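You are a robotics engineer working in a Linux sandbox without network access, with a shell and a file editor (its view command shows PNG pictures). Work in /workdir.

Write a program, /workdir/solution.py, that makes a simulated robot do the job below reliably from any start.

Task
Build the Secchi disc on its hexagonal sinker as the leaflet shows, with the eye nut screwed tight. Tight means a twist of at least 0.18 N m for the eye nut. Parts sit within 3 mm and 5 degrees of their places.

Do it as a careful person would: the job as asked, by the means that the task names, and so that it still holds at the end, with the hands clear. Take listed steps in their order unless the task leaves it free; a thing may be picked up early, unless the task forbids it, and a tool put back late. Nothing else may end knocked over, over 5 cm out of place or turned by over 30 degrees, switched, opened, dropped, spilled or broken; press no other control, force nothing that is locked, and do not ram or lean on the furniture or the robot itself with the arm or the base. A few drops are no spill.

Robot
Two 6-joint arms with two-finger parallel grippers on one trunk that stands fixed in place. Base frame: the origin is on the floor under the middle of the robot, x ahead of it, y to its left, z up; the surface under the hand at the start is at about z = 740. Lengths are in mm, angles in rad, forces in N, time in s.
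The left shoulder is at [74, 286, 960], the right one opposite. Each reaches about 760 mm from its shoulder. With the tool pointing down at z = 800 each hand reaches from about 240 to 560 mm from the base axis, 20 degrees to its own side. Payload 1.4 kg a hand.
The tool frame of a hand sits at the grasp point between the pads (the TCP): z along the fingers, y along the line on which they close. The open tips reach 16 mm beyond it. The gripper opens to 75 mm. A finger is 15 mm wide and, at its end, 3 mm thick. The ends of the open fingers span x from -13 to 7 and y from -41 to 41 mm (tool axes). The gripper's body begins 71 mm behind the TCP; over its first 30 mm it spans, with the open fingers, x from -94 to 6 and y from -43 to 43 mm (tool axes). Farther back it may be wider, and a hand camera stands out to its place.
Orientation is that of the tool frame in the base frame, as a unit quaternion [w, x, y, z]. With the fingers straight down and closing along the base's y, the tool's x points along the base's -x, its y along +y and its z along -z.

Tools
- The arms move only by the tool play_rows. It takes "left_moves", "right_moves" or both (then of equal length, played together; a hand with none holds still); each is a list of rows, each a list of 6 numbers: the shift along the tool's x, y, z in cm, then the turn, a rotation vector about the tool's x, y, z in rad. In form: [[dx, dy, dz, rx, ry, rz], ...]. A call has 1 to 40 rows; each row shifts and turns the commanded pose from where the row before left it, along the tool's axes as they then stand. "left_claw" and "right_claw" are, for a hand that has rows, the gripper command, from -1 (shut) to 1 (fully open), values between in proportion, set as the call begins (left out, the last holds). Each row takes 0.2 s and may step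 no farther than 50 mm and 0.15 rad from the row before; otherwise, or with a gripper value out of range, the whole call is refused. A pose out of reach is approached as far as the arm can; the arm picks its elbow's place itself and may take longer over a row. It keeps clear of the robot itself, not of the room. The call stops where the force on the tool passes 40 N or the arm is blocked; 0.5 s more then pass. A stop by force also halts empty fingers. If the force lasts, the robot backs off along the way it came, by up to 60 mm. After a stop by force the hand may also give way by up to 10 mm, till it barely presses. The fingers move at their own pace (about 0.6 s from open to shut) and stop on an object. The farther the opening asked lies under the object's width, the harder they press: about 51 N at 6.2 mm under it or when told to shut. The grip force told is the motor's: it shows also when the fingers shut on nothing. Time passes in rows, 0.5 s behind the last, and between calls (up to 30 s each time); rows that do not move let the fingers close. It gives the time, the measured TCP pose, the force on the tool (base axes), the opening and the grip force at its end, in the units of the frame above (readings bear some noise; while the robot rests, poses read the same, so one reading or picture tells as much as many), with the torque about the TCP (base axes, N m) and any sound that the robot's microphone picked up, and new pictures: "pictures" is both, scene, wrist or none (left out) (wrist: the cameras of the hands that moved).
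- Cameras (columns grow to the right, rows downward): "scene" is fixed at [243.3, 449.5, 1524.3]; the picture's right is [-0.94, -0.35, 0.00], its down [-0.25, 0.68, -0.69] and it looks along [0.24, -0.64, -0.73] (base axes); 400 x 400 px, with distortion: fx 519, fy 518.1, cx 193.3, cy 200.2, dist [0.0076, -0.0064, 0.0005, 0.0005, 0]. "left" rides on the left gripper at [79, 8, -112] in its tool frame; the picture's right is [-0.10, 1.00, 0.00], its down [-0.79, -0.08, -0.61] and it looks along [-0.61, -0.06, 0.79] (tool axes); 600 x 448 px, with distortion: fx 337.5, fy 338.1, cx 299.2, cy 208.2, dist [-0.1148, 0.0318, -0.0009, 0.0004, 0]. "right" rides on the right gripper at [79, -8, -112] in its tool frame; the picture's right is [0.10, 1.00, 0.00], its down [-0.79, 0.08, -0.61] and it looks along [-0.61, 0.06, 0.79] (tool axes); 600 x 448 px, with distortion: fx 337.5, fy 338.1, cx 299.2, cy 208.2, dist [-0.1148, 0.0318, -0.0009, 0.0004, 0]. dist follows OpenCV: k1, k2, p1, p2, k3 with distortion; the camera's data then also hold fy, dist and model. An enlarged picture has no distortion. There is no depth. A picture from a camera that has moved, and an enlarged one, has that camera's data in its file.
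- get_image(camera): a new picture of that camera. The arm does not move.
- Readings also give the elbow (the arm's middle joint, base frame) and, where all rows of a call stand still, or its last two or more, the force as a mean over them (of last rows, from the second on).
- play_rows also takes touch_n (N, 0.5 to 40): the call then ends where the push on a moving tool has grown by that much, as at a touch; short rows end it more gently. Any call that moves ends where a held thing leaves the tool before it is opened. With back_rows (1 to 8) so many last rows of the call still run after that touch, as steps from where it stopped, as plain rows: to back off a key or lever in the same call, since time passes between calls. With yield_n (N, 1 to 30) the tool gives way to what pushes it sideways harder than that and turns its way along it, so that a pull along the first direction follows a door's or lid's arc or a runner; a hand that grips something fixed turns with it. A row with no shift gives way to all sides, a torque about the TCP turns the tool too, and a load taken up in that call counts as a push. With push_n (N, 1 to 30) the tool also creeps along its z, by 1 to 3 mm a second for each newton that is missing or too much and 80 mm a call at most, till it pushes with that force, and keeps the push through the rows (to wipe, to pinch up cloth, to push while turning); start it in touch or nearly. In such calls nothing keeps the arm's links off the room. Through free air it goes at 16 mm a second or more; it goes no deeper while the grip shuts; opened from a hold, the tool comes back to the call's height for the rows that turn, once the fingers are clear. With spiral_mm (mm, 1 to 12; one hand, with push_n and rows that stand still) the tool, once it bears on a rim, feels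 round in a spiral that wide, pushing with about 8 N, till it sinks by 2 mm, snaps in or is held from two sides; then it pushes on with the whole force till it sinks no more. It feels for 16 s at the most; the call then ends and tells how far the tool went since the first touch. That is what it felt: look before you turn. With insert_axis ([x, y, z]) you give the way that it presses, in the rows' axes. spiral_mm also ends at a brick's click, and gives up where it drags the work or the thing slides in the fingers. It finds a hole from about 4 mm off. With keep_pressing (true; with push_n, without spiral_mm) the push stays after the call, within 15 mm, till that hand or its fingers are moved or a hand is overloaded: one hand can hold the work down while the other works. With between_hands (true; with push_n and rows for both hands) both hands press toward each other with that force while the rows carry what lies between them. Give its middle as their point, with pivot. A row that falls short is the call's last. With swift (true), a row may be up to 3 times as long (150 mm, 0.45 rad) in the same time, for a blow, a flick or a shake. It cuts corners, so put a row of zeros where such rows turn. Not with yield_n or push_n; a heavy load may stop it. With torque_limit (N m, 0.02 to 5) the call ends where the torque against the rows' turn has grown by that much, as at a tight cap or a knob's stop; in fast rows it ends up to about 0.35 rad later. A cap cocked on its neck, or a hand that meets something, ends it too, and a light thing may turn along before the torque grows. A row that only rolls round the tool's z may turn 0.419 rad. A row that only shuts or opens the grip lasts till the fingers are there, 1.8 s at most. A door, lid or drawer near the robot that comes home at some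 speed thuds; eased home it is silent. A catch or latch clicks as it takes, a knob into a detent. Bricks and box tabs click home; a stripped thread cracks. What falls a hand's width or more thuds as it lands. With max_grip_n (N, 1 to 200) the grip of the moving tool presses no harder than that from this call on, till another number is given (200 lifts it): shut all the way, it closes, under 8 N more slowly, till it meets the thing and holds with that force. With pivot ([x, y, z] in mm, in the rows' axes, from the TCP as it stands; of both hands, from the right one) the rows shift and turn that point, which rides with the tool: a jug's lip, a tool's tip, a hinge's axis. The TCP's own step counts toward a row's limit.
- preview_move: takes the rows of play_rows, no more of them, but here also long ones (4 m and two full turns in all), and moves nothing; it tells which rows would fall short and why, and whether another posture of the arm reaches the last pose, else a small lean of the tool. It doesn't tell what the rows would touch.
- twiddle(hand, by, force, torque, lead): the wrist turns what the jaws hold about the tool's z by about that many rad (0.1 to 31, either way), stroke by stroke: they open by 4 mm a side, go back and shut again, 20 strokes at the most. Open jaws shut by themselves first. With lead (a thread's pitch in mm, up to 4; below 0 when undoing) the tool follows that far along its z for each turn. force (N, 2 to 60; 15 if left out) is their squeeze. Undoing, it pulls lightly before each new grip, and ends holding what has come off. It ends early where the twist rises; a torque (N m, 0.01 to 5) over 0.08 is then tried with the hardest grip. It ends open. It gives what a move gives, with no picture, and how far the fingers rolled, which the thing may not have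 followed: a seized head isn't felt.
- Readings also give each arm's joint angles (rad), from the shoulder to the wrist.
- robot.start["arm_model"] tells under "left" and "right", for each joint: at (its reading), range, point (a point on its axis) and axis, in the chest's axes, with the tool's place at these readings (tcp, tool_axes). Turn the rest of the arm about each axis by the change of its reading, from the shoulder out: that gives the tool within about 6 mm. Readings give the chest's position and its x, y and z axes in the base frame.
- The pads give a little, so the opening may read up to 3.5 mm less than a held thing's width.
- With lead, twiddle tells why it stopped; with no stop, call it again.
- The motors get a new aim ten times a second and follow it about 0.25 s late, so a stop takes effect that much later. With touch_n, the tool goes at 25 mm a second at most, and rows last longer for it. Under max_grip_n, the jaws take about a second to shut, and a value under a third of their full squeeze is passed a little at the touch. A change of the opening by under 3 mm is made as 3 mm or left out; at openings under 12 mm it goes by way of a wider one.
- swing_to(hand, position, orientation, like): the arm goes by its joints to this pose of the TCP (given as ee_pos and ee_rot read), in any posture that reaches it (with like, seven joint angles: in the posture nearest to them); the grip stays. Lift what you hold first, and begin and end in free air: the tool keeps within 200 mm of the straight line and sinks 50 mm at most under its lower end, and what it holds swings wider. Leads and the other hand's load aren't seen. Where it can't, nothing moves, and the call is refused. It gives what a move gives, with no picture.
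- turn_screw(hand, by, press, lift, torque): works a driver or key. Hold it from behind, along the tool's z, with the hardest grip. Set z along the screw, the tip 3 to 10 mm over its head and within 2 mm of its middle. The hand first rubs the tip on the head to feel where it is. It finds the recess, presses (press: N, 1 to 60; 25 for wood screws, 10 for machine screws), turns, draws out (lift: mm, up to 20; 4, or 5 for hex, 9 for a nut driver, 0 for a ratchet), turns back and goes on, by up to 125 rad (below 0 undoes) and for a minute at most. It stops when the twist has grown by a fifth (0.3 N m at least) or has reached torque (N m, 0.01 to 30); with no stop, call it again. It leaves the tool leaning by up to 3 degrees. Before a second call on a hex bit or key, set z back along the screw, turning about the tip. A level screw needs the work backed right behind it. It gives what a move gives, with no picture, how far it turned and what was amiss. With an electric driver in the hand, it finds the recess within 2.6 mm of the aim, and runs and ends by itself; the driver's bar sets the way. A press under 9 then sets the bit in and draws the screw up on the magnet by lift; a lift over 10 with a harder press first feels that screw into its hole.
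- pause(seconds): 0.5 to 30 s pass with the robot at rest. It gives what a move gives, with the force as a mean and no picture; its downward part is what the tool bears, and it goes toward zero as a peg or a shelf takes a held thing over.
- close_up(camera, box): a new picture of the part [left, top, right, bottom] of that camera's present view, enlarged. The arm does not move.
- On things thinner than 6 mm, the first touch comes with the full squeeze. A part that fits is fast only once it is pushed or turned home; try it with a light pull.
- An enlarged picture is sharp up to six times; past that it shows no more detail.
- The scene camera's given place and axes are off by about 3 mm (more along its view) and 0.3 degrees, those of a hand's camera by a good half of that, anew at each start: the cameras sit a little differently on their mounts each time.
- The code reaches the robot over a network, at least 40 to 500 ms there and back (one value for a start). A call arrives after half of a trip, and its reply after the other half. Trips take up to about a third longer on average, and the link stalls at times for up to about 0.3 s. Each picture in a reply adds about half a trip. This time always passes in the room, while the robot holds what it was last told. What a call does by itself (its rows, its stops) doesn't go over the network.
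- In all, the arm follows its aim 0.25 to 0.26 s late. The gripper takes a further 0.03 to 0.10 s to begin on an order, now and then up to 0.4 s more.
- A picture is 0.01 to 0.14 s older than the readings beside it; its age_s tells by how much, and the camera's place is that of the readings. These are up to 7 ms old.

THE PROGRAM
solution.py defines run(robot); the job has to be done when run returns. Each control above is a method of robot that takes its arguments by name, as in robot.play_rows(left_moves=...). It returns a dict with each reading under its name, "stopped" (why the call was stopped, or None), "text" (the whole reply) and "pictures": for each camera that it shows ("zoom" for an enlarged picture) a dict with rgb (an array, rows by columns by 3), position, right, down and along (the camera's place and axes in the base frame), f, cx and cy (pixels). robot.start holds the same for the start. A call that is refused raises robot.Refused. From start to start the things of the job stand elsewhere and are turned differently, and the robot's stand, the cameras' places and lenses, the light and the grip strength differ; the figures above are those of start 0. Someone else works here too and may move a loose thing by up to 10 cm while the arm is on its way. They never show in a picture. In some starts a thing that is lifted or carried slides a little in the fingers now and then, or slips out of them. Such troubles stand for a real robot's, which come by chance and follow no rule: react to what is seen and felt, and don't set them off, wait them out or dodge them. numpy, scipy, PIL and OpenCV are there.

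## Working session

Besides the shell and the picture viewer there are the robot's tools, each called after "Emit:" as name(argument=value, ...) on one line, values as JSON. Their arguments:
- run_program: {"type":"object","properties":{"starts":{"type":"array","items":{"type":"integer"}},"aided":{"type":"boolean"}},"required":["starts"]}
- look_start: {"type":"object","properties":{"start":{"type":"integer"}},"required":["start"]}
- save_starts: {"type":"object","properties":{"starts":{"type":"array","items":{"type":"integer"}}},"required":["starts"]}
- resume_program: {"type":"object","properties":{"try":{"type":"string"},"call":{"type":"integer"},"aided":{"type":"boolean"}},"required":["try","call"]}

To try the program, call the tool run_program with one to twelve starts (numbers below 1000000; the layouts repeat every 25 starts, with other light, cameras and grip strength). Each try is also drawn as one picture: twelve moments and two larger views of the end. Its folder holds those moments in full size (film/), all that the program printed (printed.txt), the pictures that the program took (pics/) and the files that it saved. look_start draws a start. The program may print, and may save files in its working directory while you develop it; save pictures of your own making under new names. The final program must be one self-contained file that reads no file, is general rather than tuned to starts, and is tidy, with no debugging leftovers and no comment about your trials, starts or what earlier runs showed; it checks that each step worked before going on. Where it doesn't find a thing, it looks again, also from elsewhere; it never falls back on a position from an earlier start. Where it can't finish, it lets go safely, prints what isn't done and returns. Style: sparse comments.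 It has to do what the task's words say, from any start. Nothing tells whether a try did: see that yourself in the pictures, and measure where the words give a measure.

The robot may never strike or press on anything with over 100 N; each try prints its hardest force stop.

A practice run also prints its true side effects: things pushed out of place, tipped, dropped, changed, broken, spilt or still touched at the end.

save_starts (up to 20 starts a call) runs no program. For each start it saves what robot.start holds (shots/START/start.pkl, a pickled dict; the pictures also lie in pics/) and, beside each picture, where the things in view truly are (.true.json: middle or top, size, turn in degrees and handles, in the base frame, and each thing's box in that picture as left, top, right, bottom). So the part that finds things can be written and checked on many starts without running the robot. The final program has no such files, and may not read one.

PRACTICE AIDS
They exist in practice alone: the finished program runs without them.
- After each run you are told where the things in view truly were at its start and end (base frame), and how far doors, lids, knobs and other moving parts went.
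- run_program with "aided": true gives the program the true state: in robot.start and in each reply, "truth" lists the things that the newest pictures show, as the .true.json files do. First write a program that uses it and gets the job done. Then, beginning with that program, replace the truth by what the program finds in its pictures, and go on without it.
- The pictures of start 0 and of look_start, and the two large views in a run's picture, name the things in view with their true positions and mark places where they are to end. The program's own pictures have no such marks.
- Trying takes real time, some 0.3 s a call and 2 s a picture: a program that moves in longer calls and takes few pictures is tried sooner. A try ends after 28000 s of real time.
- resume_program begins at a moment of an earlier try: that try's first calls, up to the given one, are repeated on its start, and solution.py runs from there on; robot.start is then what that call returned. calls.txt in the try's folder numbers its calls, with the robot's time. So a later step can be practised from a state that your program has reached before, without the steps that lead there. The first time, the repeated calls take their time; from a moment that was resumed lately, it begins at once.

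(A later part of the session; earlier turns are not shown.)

View /workdir/runs/019_start126/film.png

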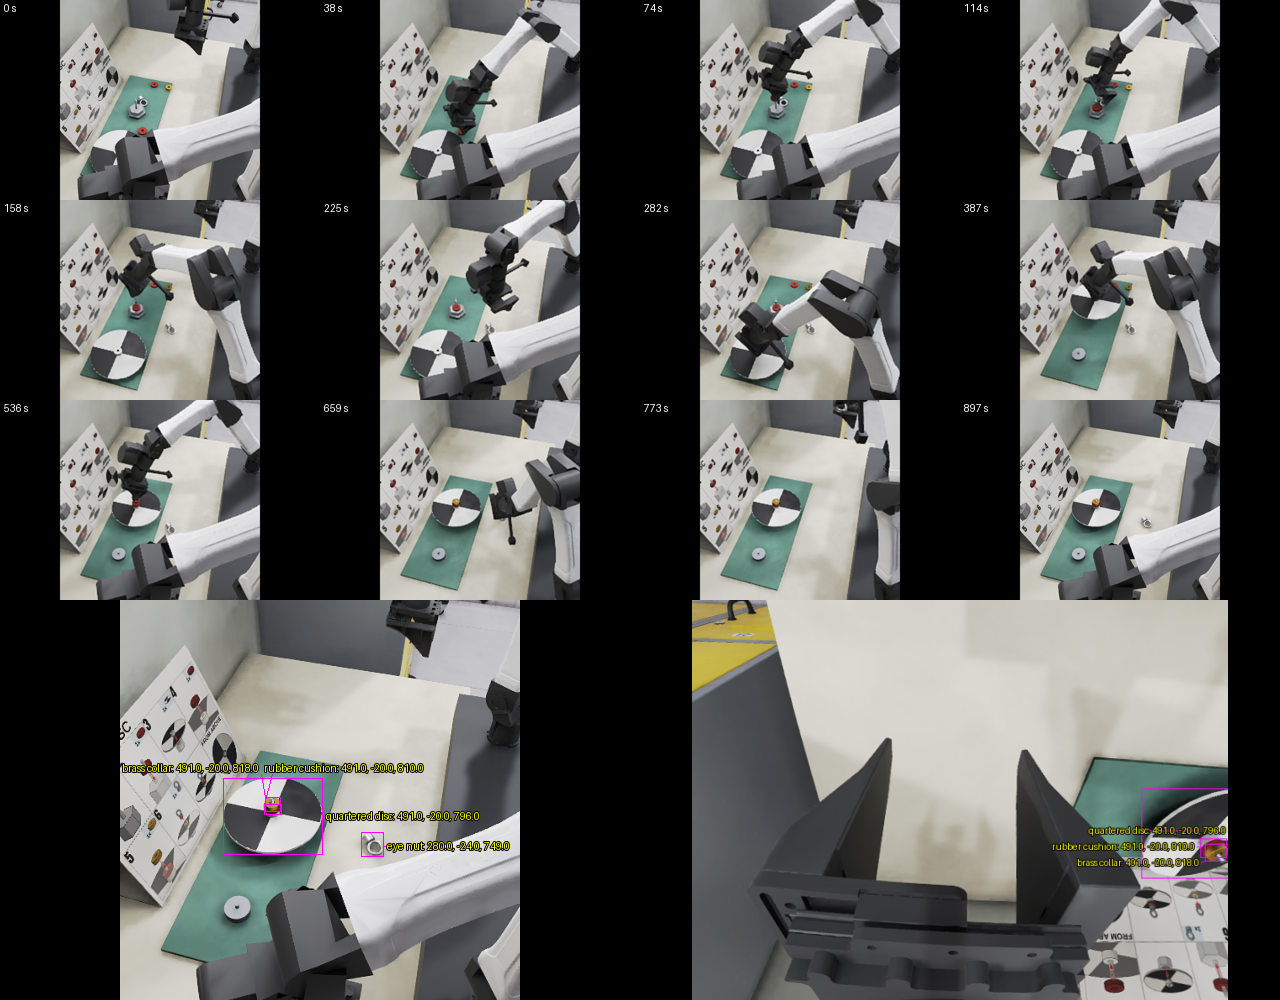

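```bash
cd /workdir && sed -n '/^\[491\] grasp/,/^\[510\]/p;/^\[568\] grasp/,/^\[585\]/p' runs/019_start126/printed.txt | cut -c1-200; sed -n '/^\[165\]/,/^\[171\]/p;/^\[214\]/,/^\[222\]/p;/^\[244\]/,/^\[256\]/p' runs/019_start126/printed.txt | cut -c1-200; head -c 1500 runs/019_start126/calls.txt; ls runs/019_start126
```

```text
[491] grasp eye nut left 29.1 [-164.83   53.2     9.69] -0.25 0.75 49.5
[493] cal left 0 0.0 [-0.04 -0.03  0.08] [0.32 0.18 0.4 ] [0.71 0.8  0.5 ] 0.55 346
[493] cal left 1 0.0 [-0.04 -0.03  0.08] [0.31 0.18 0.41] [0.71 0.8  0.5 ] 0.55 346
[493] cal left 1 1.0 [-0.01 -0.04  0.23] [0.41 0.14 0.39] [30.04 30.04  0.5 ] 0.55 347
[494] measure eye nut 0.84 143 [-161.67   47.31   -0.28] [-0.74  0.63 -0.24] -132.1 ERR [ 0.1 -0.8  0.2] yaw -132.0 tilt 104
[494] miss [  0.52  -0.57 -14.04] [-0.3 -0.4  1.1]
[497] down [-162.19   46.95   -3.87] [ 1.41 -0.96  0.09] [1.1 0.4 1.1] 0.1 49.8
[498] down [-162.14   47.1    -4.88] [ 1.53 -0.81 -0.42] [-2.9  3.7  5. ] 0.7 49.8
[499] down [-162.34   46.98   -4.73] [ 1.39 -0.85 -1.98] [-4.   3.1  3.6] 2.2 49.8
[500] down [-162.23   46.85   -4.51] [ 0.84 -1.12 -3.82] [-2.1  2.   4. ] 4.1 49.8
[501] down [-162.08   46.99   -4.71] [ 0.98 -0.77 -5.52] [-4.1  3.5  6.7] 5.8 49.8
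[502] down [-162.19   47.01   -5.03] [ 1.11 -0.53 -7.38] [-2.2  2.7  9.8] 7.6 49.8
[503] down [-161.93   47.03   -5.16] [ 1.05 -0.32 -9.64] [-4.7  4.1 10. ] 9.9 49.6
[504] down [-161.81   47.08   -5.42] [  0.75  -0.62 -12.09] [-6.9  7.5 16.1] 12.5 49.6
[505] measure eye nut 0.82 143 [-161.23   46.67   -1.08] [-0.74  0.63 -0.24] -132.1 ERR [ 0.6 -1.4 -0.5] yaw -132.0 tilt 104
[505] miss [ 0.39  0.05 -1.08] [-6.9  7.5 16.1]
[506] gap 33.6 32.4 [ 7.42 -4.23  0.52] [-0.4  2.4  6.9]
[509] held eye nut 0.56 105 [ 3.17 -2.79  4.41] [ 0.61 -0.28 -0.74] 33.6 [-158.53   45.     48.23] ERR [-6.8  1.6  3.6] yaw -132.0 tilt 103
[509] travel left [-187.92   50.38   57.08] 14.4 1
[511] cal left 0 0.0 [-0.27 -0.07  0.03] [-0.25 -1.85  1.01] [1.21 1.31 0.92] 0.9 90
[513] down [-192.96   40.55   27.97] [-2.62 -2.81 -0.93] [ 0.6  1.2 -0.1] 2.3 33.3
[514] down [-196.74   40.44   22.41] [-0.76 -2.25 -0.34] [-1.   1.4  2.1] 1.8 33.3
[515] down [-196.29   41.06   21.95] [-1.24 -2.72 -4.82] [-2.4  0.1  3.3] 6.3 33.3
[516] down [-197.25   38.81   21.53] [-0.6  -0.69 -8.98] [-3.6  0.2  4.3] 10.7 33.0
[517] down [-198.75   37.15   20.39] [  0.8    0.91 -11.97] [-2.3  1.6  5.1] 14.1 33.0
[517] aside eye nut [-192.42   41.08   30.12] [-0.2  -0.14  0.97] [-2.37 -3.86  4.83] ERR [-1.2 -2.   4.8] yaw -43.0 tilt 40
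[521] cal left 0 0.0 [-0.23  0.03  0.02] [0.42 0.22 0.14] [0.9  0.98 0.56] 0.9 115
[521] gone eye nut ERR [34.6 30.4 23.5] yaw -43.0 tilt 104
[522] spot eye nut [-223.76   19.08   -8.  ] (0.81, array([-226.36,    9.84,   -1.48]), array([-0.65, -0.72, -0.24]))
[523] measure eye nut 0.89 146 [-226.39    9.88   -1.41] [-0.65 -0.72 -0.25] -43.7 ERR [-1.2 -0.4 -0.8] yaw -43.0 tilt 104
[523] STEP ['cushion', 'disc', 'cushion', 'collar'] board [491.0, 30.0, 757.0] -90.0 cpu 48
[523] grasp eye nut right 5.1 [-217.8    12.6     9.72] 1.48 0.5 63.75
[523] travel left [-243.28  451.92  232.78] 56.5 1
[525] travel right [-217.8    12.6    54.72] 23.6 1
[527] cal right 0 0.0 [-0.02  0.05  0.05] [-0.86  0.14 -0.14] [1.3  1.33 0.78] 1.0 7
[528] measure eye nut 0.89 147 [-226.11   10.19   -0.8 ] [-0.66 -0.71 -0.24] -44.1 ERR [-0.8 -0.2 -0.2] yaw -43.0 tilt 104
[528] grasp eye nut right 7.8 [-217.48   12.78   10.12] 1.47 0.5 63.75
[532] cal right 0 0.0 [0. 0. 0.] [0. 0. 0.] [1.27 1.31 0.81] 0.0 0
[533] measure eye nut 0.91 148 [-225.89   10.22   -0.72] [-0.64 -0.73 -0.23] -42.9 ERR [-0.7 -0.1 -0.2] yaw -43.0 tilt 104
[533] miss [ -0.2    1.01 -14.3 ] [ 0.5  0.4 -1.1]
[544] down [-218.46   14.83   -3.3 ] [-5.63 -1.74 -0.41] [ 0.4 -0.3  0. ] 2.4 63.8
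[545] down [-217.78   15.32   -3.89] [-6.68 -2.38 -2.21] [-1.9 -3.1  1.2] 4.2 63.8
[546] down [-217.8    16.11   -4.56] [-7.29 -3.61 -3.49] [4.6 1.5 0. ] 5.5 63.8
[547] down [-219.11   14.39   -8.22] [-6.49 -3.11 -1.96] [-0.8 -1.4  1.8] 4.0 63.8
[548] measure eye nut 0.93 120 [-226.35   10.57   -1.18] [-0.67 -0.7  -0.25] -44.7 ERR [-1.   0.1 -0.6] yaw -43.0 tilt 104
[548] miss [ 0.55 -0.04  1.23] [-0.8 -1.4  1.8]
[549] gap 49.6 26.3 [ 0.16 -0.61 -1.22] [-1.7 -1.8  2.3]
[552] held eye nut 0.85 108 [ 0.43  8.52 11.07] [0.12 0.97 0.2 ] 49.3 [-225.37   10.27   45.47] ERR [-0.1  1.   0. ] yaw -43.0 tilt 104
[552] travel right [-187.46  -39.4    39.22] 27.3 1
[554] cal right 0 0.0 [ 0.04 -0.04 -0.05] [ 0.31  0.52 -0.12] [0.85 1.   0.65] 0.75 156
[557] down [-185.14  -38.4    -0.19] [-4.48  0.05  0.84] [ 0.2 -0.5  0.9] 0.0 49.3
[558] down [-186.09  -37.27   -5.83] [-3.81 -0.73  1.47] [ 0.3 -0.2  0.8] 0.0 49.3
[559] down [-185.73  -37.22   -5.93] [-4.21 -0.81  0.27] [-0.2  0.1  1.4] 1.2 49.3
[560] down [-185.45  -37.17   -7.93] [-4.27 -1.37  0.81] [ 0.1 -0.1  0.9] 0.7 49.6
[560] aside eye nut [-189.82  -29.34   -1.04] [-0.7   0.67 -0.24] [ 0.17  0.65 -0.24] ERR [-1.3  0.3 -0.5] yaw -135.0 tilt 104
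[563] cal right 0 0.0 [-0.    0.01  0.04] [-0.44  1.33 -0.3 ] [0.75 0.9  0.51] 0.84 205
[564] measure eye nut 0.86 148 [-188.58  -29.99   -0.89] [-0.7   0.68 -0.24] -135.5 ERR [-0.1 -0.4 -0.3] yaw -135.0 tilt 104
[564] STEP ['cushion', 'disc', 'cushion', 'collar'] board [491.0, 30.0, 757.0] -90.0 cpu 49
[564] grasp eye nut left 27.6 [-191.6   -23.91    9.1 ] -0.13 0.75 49.5
[564] travel right [-242.92 -413.57  232.03] 28.4 1
[565] travel left [-191.6   -23.91   54.1 ] 23.7 1
[567] cal left 0 0.0 [-0.    0.06  0.08] [ 0.06  0.42 -0.38] [0.95 1.09 0.66] 0.7 277
[568] measure eye nut 0.83 143 [-188.51  -30.56   -0.46] [-0.7   0.67 -0.23] -135.4 ERR [ 0.1 -0.9  0. ] yaw -135.0 tilt 104
[568] grasp eye nut left 28.4 [-191.29  -24.36    9.85] -0.13 0.75 49.5
[568] grasp eye nut left 28.4 [-191.29  -24.36    9.85] -0.13 0.75 49.5
[570] cal left 0 0.0 [-0.03  0.02  0.07] [ 0.39  0.66 -0.31] [0.62 0.67 0.41] 0.65 251
[570] cal left 0 0.0 [-0.03  0.02  0.07] [ 0.39  0.66 -0.31] [0.62 0.67 0.41] 0.65 251
[571] measure eye nut 0.83 143 [-188.88  -30.31   -0.08] [-0.7   0.67 -0.23] -135.2 ERR [-0.3 -0.7  0.4] yaw -135.0 tilt 104
[571] measure eye nut 0.83 143 [-188.88  -30.31   -0.08] [-0.7   0.67 -0.23] -135.2 ERR [-0.3 -0.7  0.4] yaw -135.0 tilt 104
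[571] miss [ -0.57  -0.61 -16.26] [-1.3  1.1  3.6]
[571] miss [ -0.57  -0.61 -16.26] [-1.3  1.1  3.6]
[574] down [-190.27  -29.21   -4.21] [ 0.83 -2.61 -1.83] [-2.4  1.8  3.5] 0.0 50.1
[574] down [-190.27  -29.21   -4.21] [ 0.83 -2.61 -1.83] [-2.4  1.8  3.5] 0.0 50.1
[575] down [-190.35  -29.43   -4.42] [ 0.82 -3.43 -2.97] [-2.8  3.2  5.5] 1.1 50.1
[575] down [-190.35  -29.43   -4.42] [ 0.82 -3.43 -2.97] [-2.8  3.2  5.5] 1.1 50.1
[576] down [-190.45  -29.49   -4.39] [ 1.53 -3.87 -4.49] [-1.3  3.5  5.6] 2.6 50.1
[576] down [-190.45  -29.49   -4.39] [ 1.53 -3.87 -4.49] [-1.3  3.5  5.6] 2.6 50.1
[577] down [-190.28  -29.28   -4.68] [ 2.7  -4.05 -5.9 ] [-6.1  7.5  9.1] 4.0 50.1
[577] down [-190.28  -29.28   -4.68] [ 2.7  -4.05 -5.9 ] [-6.1  7.5  9.1] 4.0 50.1
[578] down [-189.79  -28.97   -4.75] [ 3.09 -4.76 -7.72] [-5.2  5.5 11.1] 5.8 49.8
[578] down [-189.79  -28.97   -4.75] [ 3.09 -4.76 -7.72] [-5.2  5.5 11.1] 5.8 49.8
[579] down [-189.95  -29.43   -5.08] [ 3.89 -4.82 -9.57] [-8.1 11.2 17.2] 7.7 49.8
[579] down [-189.95  -29.43   -5.08] [ 3.89 -4.82 -9.57] [-8.1 11.2 17.2] 7.7 49.8
[580] measure eye nut 0.84 142 [-188.39  -30.05   -0.71] [-0.7   0.67 -0.23] -135.3 ERR [ 0.2 -0.4 -0.2] yaw -135.0 tilt 104
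[580] measure eye nut 0.84 142 [-188.39  -30.05   -0.71] [-0.7   0.67 -0.23] -135.3 ERR [ 0.2 -0.4 -0.2] yaw -135.0 tilt 104
[580] miss [ 1.01  0.82 -0.97] [-8.1 11.2 17.2]
[580] miss [ 1.01  0.82 -0.97] [-8.1 11.2 17.2]
[581] gap 33.3 26.9 [ 5.96 -7.99  0.54] [-3.7  4.2  5.8]
[581] gap 33.3 26.9 [ 5.96 -7.99  0.54] [-3.7  4.2  5.8]
[584] held eye nut 0.57 97 [ 3.07 -0.83 -1.35] [ 0.42 -0.3  -0.85] 33.3 [-188.78  -28.16   54.83] ERR [-5.4  4.5  7.8] yaw -134.0 tilt 103
[584] held eye nut 0.57 97 [ 3.07 -0.83 -1.35] [ 0.42 -0.3  -0.85] 33.3 [-188.78  -28.16   54.83] ERR [-5.4  4.5  7.8] yaw -134.0 tilt 103
Trying again: there is no free place for the eye nut
Trying again: there is no free place for the eye nut
[585] STEP ['cushion', 'disc', 'cushion', 'collar'] board [491.0, 30.0, 757.0] -90.0 cpu 51
[585] STEP ['cushion', 'disc', 'cushion', 'collar'] board [491.0, 30.0, 757.0] -90.0 cpu 51
Trying again: there is no free place for the eye nut
[586] STEP ['cushion', 'disc', 'cushion', 'collar'] board [491.0, 30.0, 757.0] -90.0 cpu 52
Trying again: there is no free place for the eye nut
[587] STEP ['cushion', 'disc', 'cushion', 'collar'] board [491.0, 30.0, 757.0] -90.0 cpu 53
Trying again: there is no free place for the eye nut
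[588] STEP ['cushion', 'disc', 'cushion', 'collar'] board [491.0, 30.0, 757.0] -90.0 cpu 54
Trying again: there is no free place for the eye nut
[589] STEP ['cushion', 'disc', 'cushion', 'collar'] board [491.0, 30.0, 757.0] -90.0 cpu 55
Trying again: there is no free place for the eye nut
[590] STEP ['cushion', 'disc', 'cushion', 'collar'] board [491.0, 30.0, 757.0] -90.0 cpu 56
Trying again: there is no free place for the eye nut
[591] STEP ['cushion', 'disc', 'cushion', 'collar'] board [491.0, 30.0, 757.0] -90.0 cpu 57
Trying again: there is no free place for the eye nut
[592] STEP ['cushion', 'disc', 'cushion', 'collar'] board [491.0, 30.0, 757.0] -90.0 cpu 58
Trying again: there is no free place for the eye nut
[593] STEP ['cushion', 'disc', 'cushion', 'collar'] board [491.0, 30.0, 757.0] -90.0 cpu 59
Trying again: there is no free place for the eye nut
[594] STEP ['cushion', 'disc', 'cushion', 'collar'] board [491.0, 30.0, 757.0] -90.0 cpu 60
Trying again: there is no free place for the eye nut
[595] STEP ['cushion', 'disc', 'cushion', 'collar'] board [491.0, 30.0, 757.0] -90.0 cpu 61
Trying again: there is no free place for the eye nut
[596] STEP ['cushion', 'disc', 'cushion', 'collar'] board [491.0, 30.0, 757.0] -90.0 cpu 62
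Trying again: there is no free place for the eye nut
[597] STEP ['cushion', 'disc', 'cushion', 'collar'] board [491.0, 30.0, 757.0] -90.0 cpu 62
Trying again: there is no free place for the eye nut
[603] STEP ['cushion', 'disc', 'cushion', 'collar'] board [491.0, 30.0, 757.0] -90.0 cpu 63
Trying again: there is no free place for the eye nut
[609] STEP ['cushion', 'disc', 'cushion', 'collar'] board [491.0, 30.0, 757.0] -90.0 cpu 64
Trying again: there is no free place for the eye nut
[615] STEP ['cushion', 'disc', 'cushion', 'collar'] board [491.0, 30.0, 757.0] -90.0 cpu 65
Trying again: there is no free place for the eye nut
[621] STEP ['cushion', 'disc', 'cushion', 'collar'] board [491.0, 30.0, 757.0] -90.0 cpu 67
Trying again: there is no free place for the eye nut
[627] STEP ['cushion', 'disc', 'cushion', 'collar'] board [491.0, 30.0, 757.0] -90.0 cpu 68
Trying again: there is no free place for the eye nut
[633] STEP ['cushion', 'disc', 'cushion', 'collar'] board [491.0, 30.0, 757.0] -90.0 cpu 69
Trying again: there is no free place for the eye nut
[639] STEP ['cushion', 'disc', 'cushion', 'collar'] board [491.0, 30.0, 757.0] -90.0 cpu 70
Trying again: there is no free place for the eye nut
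[645] STEP ['cushion', 'disc', 'cushion', 'collar'] board [491.0, 30.0, 757.0] -90.0 cpu 71
Trying again: there is no free place for the eye nut
[651] STEP ['cushion', 'disc', 'cushion', 'collar'] board [491.0, 30.0, 757.0] -90.0 cpu 72
Trying again: there is no free place for the eye nut
[657] STEP ['cushion', 'disc', 'cushion', 'collar'] board [491.0, 30.0, 757.0] -90.0 cpu 73
Trying again: there is no free place for the eye nut
[663] STEP ['cushion', 'disc', 'cushion', 'collar'] board [491.0, 30.0, 757.0] -90.0 cpu 74
Trying again: there is no free place for the eye nut
[669] STEP ['cushion', 'disc', 'cushion', 'collar'] board [491.0, 30.0, 757.0] -90.0 cpu 75
Trying again: there is no free place for the eye nut
[675] STEP ['cushion', 'disc', 'cushion', 'collar'] board [491.0, 30.0, 757.0] -90.0 cpu 76
Trying again: there is no free place for the eye nut
[681] STEP ['cushion', 'disc', 'cushion', 'collar'] board [491.0, 30.0, 757.0] -90.0 cpu 77
Trying again: there is no free place for the eye nut
[687] STEP ['cushion', 'disc', 'cushion', 'collar'] board [491.0, 30.0, 757.0] -90.0 cpu 78
Trying again: there is no free place for the eye nut
[693] STEP ['cushion', 'disc', 'cushion', 'collar'] board [491.0, 30.0, 757.0] -90.0 cpu 79
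Trying again: there is no free place for the eye nut
[706] down [-214.28   -5.6   511.06] [ 2.76 -2.9  23.81] [ 1. -1.  3.] 3.8 33.3
[707] down [-212.11   -7.4   500.29] [ 1.74 -1.73 26.52] [ 1.3 -1.2  2.5] 1.0 33.3
[708] down [-213.16   -6.98  493.7 ] [ 1.89 -2.29 25.14] [ 0.7 -2.4  2.8] 2.4 33.3
[709] down [-212.58   -7.08  484.59] [ 1.93 -1.95 26.26] [ 1.9 -1.6  2.2] 1.3 33.3
[710] down [-212.34   -7.15  476.62] [ 1.02 -2.28 26.27] [ 2.5 -5.8  8.1] 1.3 33.3
[711] down [-213.36   -7.6   469.18] [ 2.23 -1.43 25.68] [ 5.6 -3.   7.3] 1.9 33.3
[712] down [-213.34   -7.24  460.67] [ 2.22 -1.66 26.13] [ 0.5 -2.   1.3] 1.4 33.3
[713] down [-212.5    -8.14  451.51] [ 1.82 -0.56 27.24] [ 0.6 -1.   2.2] 0.2 33.3
[714] down [-212.26   -7.57  443.75] [ 2.03 -0.1  27.06] [ 3.4 -3.3  6.2] 0.5 33.3
[715] down [-212.88   -6.84  436.52] [ 1.32 -1.22 26.27] [ 2.  -3.4  5.8] 1.2 33.3
[716] down [-211.06   -8.61  427.72] [ 0.17  0.86 27.01] [ 0.8 -1.5  1.7] 0.4 33.3
[717] down [-212.41   -7.02  420.4 ] [ 0.63  0.3  26.3 ] [ 2.7 -1.3  1.3] 1.1 33.3
[718] down [-212.54   -7.18  412.23] [ 0.69  0.48 26.51] [ 1.2 -2.6  1.6] 1.0 33.3
[719] down [-213.54   -6.15  402.98] [ 1.74 -0.37 27.8 ] [ 5.7 -3.   6.2] 0.0 33.3
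[720] down [-212.75   -6.68  395.89] [ 1.47 -0.36 26.89] [ 0.1 -0.4  0.5] 0.9 33.3
[721] down [-212.49   -7.34  388.03] [ 1.17  0.06 26.72] [-0.8 -0.8  1.4] 1.1 33.3
[722] down [-211.8    -7.7   379.59] [ 0.4   0.66 27.13] [ 0.7 -1.9  1.6] 0.6 33.3
[723] down [-211.07   -7.63  371.77] [-0.51  1.24 26.93] [ 1.2 -2.4  0.6] 0.8 33.3
[724] down [-212.77   -7.82  363.84] [ 0.18  1.8  26.83] [ 2.  -1.5  1.6] 0.9 33.3
[725] down [-213.4    -6.85  355.33] [ 1.    1.33 27.43] [ 2.7 -2.9  1.9] 0.3 33.3
[726] down [-213.07   -7.25  349.96] [ 0.85  1.43 24.85] [ 0.5 -0.7  0. ] 3.0 33.3
[727] down [-212.92   -7.37  341.65] [ 0.65  1.55 25.11] [ 1.4 -1.8  1.6] 2.7 33.3
[728] down [-212.93   -7.76  331.74] [ 0.6   2.03 26.98] [ 1.2 -1.1  1.1] 0.8 33.3
[729] down [-211.49   -6.89  323.98] [-0.25  1.85 26.77] [ 1.6 -1.5  0.7] 1.0 33.3
[730] down [-212.35   -7.97  315.83] [-0.29  2.74 26.9 ] [ 0.8 -1.1  0.3] 0.8 33.3
[731] down [-212.12   -8.56  308.44] [-0.72  3.88 26.29] [-0.1 -1.   0.6] 1.5 33.3
[732] down [-211.88   -7.66  299.41] [-1.24  3.98 27.3 ] [-0.1 -2.8  0.2] 0.4 33.3
[733] down [-212.34   -6.33  292.03] [-0.79  3.36 26.69] [ 1.1 -0.9  0.8] 1.0 33.3
[734] down [-212.53   -6.69  283.95] [-1.52  2.79 26.8 ] [ 1.9 -1.3  0.9] 1.0 33.3
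[735] down [-212.88   -6.98  277.96] [-0.89  3.12 24.83] [ 1.8 -0.6  0.9] 3.0 33.3
[736] down [-213.02   -7.35  268.57] [-0.48  3.54 26.26] [-1.7  4.3 -4.4] 1.6 33.3
[737] down [-213.27   -7.58  263.17] [-0.26  3.77 23.7 ] [ 1.1 -1.9  0.7] 4.2 33.3
[738] down [-211.69   -7.87  253.79] [-1.39  4.43 25.12] [ 1.6 -3.6  1.6] 2.8 33.3
[739] down [-212.82   -6.83  246.57] [-0.72  4.   24.37] [-0.2 -0.2 -0.1] 3.6 33.3
[740] down [-212.16   -7.47  239.36] [-1.42  4.44 23.56] [-1.9  0.9 -1. ] 4.4 33.3
[741] down [-211.95   -8.    231.89] [-2.11  5.12 23.04] [ 0.  -0.8  1.1] 4.9 33.3
[742] down [-212.71   -7.    223.89] [-1.74  4.77 23.02] [ 0.5 -0.3  0.6] 4.9 33.3
[743] down [-212.92   -7.56  216.1 ] [-1.35  5.44 22.77] [0.4 0.1 0. ] 5.1 33.3
[744] down [-212.33   -7.75  207.11] [-1.03  6.52 23.71] [-0.6  1.5  1.2] 4.1 33.3
[745] down [-212.67   -7.3   199.04] [-1.51  6.04 23.82] [0.  0.5 1.4] 4.1 33.3
[746] down [-211.72   -7.83  191.2 ] [-1.88  7.1  23.71] [1.  0.5 2.4] 4.2 33.3
[747] down [-211.8    -7.55  183.45] [-3.37  6.59 23.52] [ 0.1 -1.3  0.9] 4.5 33.3
[748] down [-212.71   -6.12  174.1 ] [-2.45  5.89 24.84] [-2.   4.2 -4. ] 3.1 33.3
[749] down [-211.84   -7.08  167.4 ] [-4.22  5.65 23.55] [-3.6  2.7  1.4] 4.4 33.3
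[750] down [-212.31   -6.64  159.85] [-3.81  5.54 23.11] [ 0.2 -0.4  1.1] 4.9 33.3
[751] down [-211.49   -7.94  152.69] [-4.75  6.67 22.27] [-0.4  0.2  0.2] 5.7 33.3
[752] down [-212.16   -8.04  143.66] [-4.65  7.41 23.32] [ 1.6 -3.9 -0.8] 4.7 33.3
[753] down [-213.94   -7.16  135.48] [-3.46  6.98 23.46] [0.7 0.3 0.6] 4.5 33.3
[754] down [-213.01   -7.89  126.84] [-3.64  7.81 24.05] [-0.8 -0.6  0.3] 3.9 33.3
[755] down [-213.32   -7.12  118.03] [-3.6   7.25 24.82] [ 0.1 -0.5  0.8] 3.0 33.3
[756] down [-211.98   -8.4   111.42] [-4.33  8.74 23.4 ] [-0.5  0.5  1.9] 4.4 33.3
[757] down [-211.86   -7.85  102.39] [-5.14  8.83 24.41] [ 0.1 -0.7  0.2] 3.4 33.3
[758] down [-212.07   -7.81   94.71] [-5.05  9.42 24.2 ] [-0.3  0.8  0.5] 3.7 33.3
[759] down [-212.21   -7.28   87.16] [-5.19  9.44 23.72] [ 0.5 -0.9  0.4] 4.2 33.3
[760] down [-212.83   -7.51   79.6 ] [-4.79  9.88 23.23] [-0.6  0.7  2.1] 4.6 33.3
[761] down [-212.     -6.89   71.5 ] [-5.68  9.45 23.29] [-0.6 -2.1  0.8] 4.5 33.3
[762] down [-212.08   -7.01   62.29] [-5.38  9.82 24.57] [ 0.4 -0.5  0.6] 3.3 33.3
[763] down [-211.86   -7.41   54.74] [-5.92 10.2  24.15] [-0.8  0.6  1.6] 3.8 33.3
[764] down [-211.9    -7.57   46.49] [-6.65 10.31 24.5 ] [-0.1  0.   1. ] 3.5 33.3
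[765] down [-213.02   -5.99   38.07] [-5.87  9.24 24.82] [0.1 0.2 0.6] 3.1 33.3
[766] down [-212.7    -6.32   30.87] [-5.86  9.03 23.95] [-1.2  2.3  0.6] 3.9 33.3
[767] down [-212.24   -6.81   21.87] [-6.18  9.15 24.91] [-0.3  0.1  2.7] 2.9 33.3
[768] down [-212.01   -7.28   13.74] [-6.57  9.56 25.  ] [-2.2  2.9  3.9] 2.8 33.3
[769] down [-213.26   -7.71    5.56] [-5.55 10.19 25.18] [-0.4  0.2  0.3] 2.6 33.3
[770] STOPPED stopped in row 3 (left hand): the arm was blocked (hand on something outside); the commanded pose is now the measured one
[772] travel left [-243.23  452.2   232.87] 24.4 1
Not done: not on the sinker: eye nut
Not done: the eye nut is not tight.
[165] gap 26.9 53.8 [0.34 0.31 0.02] [-0.5  0.4  1.1]
[167] STOPPED stopped in row 2 (left hand): the held thing left the tool; the commanded pose is now the measured one
Trying again: the disc slipped out
[170] STEP ['cushion'] board [492.0, 30.0, 757.0] -90.0 cpu 11
[171] travel left [-67.9  227.39 183.78] 54.7 1
[214] gap 26.9 54.5 [1.2  0.26 0.39] [-0.4  0.8  1.2]
[218] STOPPED stopped in row 2 (left hand): the held thing left the tool; the commanded pose is now the measured one
Trying again: the disc slipped out
[221] STEP ['cushion'] board [492.0, 30.0, 757.0] -90.0 cpu 24
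[222] travel left [-66.75 226.55 183.78] 67.3 1
[244] gap 26.3 53.9 [ 0.28 -0.1   0.54] [-2.4  0.8  0.7]
[251] held disc 0.85 125 [ 2.13 -0.22 12.26] [-0.59  0.   -0.81] 26.3 [  0.98 208.89  71.95] ERR [ 1.  -1.1  2. ] yaw -89.0 tilt 0
[251] travel left [ -5.1    2.08 141.16] 28.1 2
[252] STOPPED stopped in row 6 (left hand): the held thing left the tool; the commanded pose is now the measured one
Trying again: the left hand was stopped on its way
[255] STEP ['cushion'] board [492.0, 30.0, 757.0] -90.0 cpu 30
[256] travel left [-58.83 223.02 183.78] 130.4 1
1 4.0 s play_rows
2 5.6 s play_rows
3 9.6 s play_rows
4 9.7 s get_image
5 12.1 s get_image
6 12.3 s close_up
7 12.5 s close_up
8 12.6 s close_up
9 12.9 s close_up
10 16.2 s play_rows
11 16.3 s get_image
12 20.9 s play_rows
13 24.9 s play_rows
14 24.9 s get_image
15 27.3 s get_image
16 30.2 s play_rows
17 30.3 s get_image
18 32.4 s play_rows
19 35.4 s play_rows
20 35.5 s get_image
21 35.6 s close_up
22 37.7 s play_rows
23 38.5 s play_rows
24 38.6 s get_image
25 38.8 s close_up
26 39.6 s play_rows
27 40.4 s play_rows
28 41.3 s play_rows
29 42.1 s play_rows
30 42.9 s play_rows
31 43.7 s play_rows
32 44.5 s play_rows
33 44.5 s close_up
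34 47.0 s play_rows
35 49.4 s play_rows
36 51.3 s play_rows
37 51.4 s close_up
38 53.4 s play_rows
39 55.6 s play_rows
40 55.8 s get_image
41 56.0 s close_up
42 57.3 s play_rows
43 58.3 s play_rows
44 59.4 s play_rows
45 60.4 s play_rows
46 61.3 s play_rows
47 61.3 s get_image
48 61.5 s close_up
49 63.4 s play_rows
50 64.3 s play_rows
51 65.1 s play_rows
52 65.9 s play_rows
53 68.7 s play_rows
54 69.5 s play_rows
55 70.3 s play_rows
56 71.1 s play_rows
57 71.9 s play_rows
58 72.7 s play_rows
59 72.8 s get_image
60 72.9 s close_up
61 73.9 s play_rows
62 74.6 s play_rows
63 75.4 s play_rows
64 76.2 s play_rows
65 77.0 s play_rows
66 77.8 s play_rows
67 78.6 s play_rows
68 78.7 s close_up
69 80.6 s play_rows
70 81.4 s play_rows
71 82.2 s play_rows
72 82.2 s get_image
73 82.4 s close_up
74 83.2 s play_rows
75 84.0 s play_rows
76 84.8 s play_rows
77 85.calls.txt
ck.pkl
film
film.png
keep.pkl
pics
printed.txt
solution.py
```

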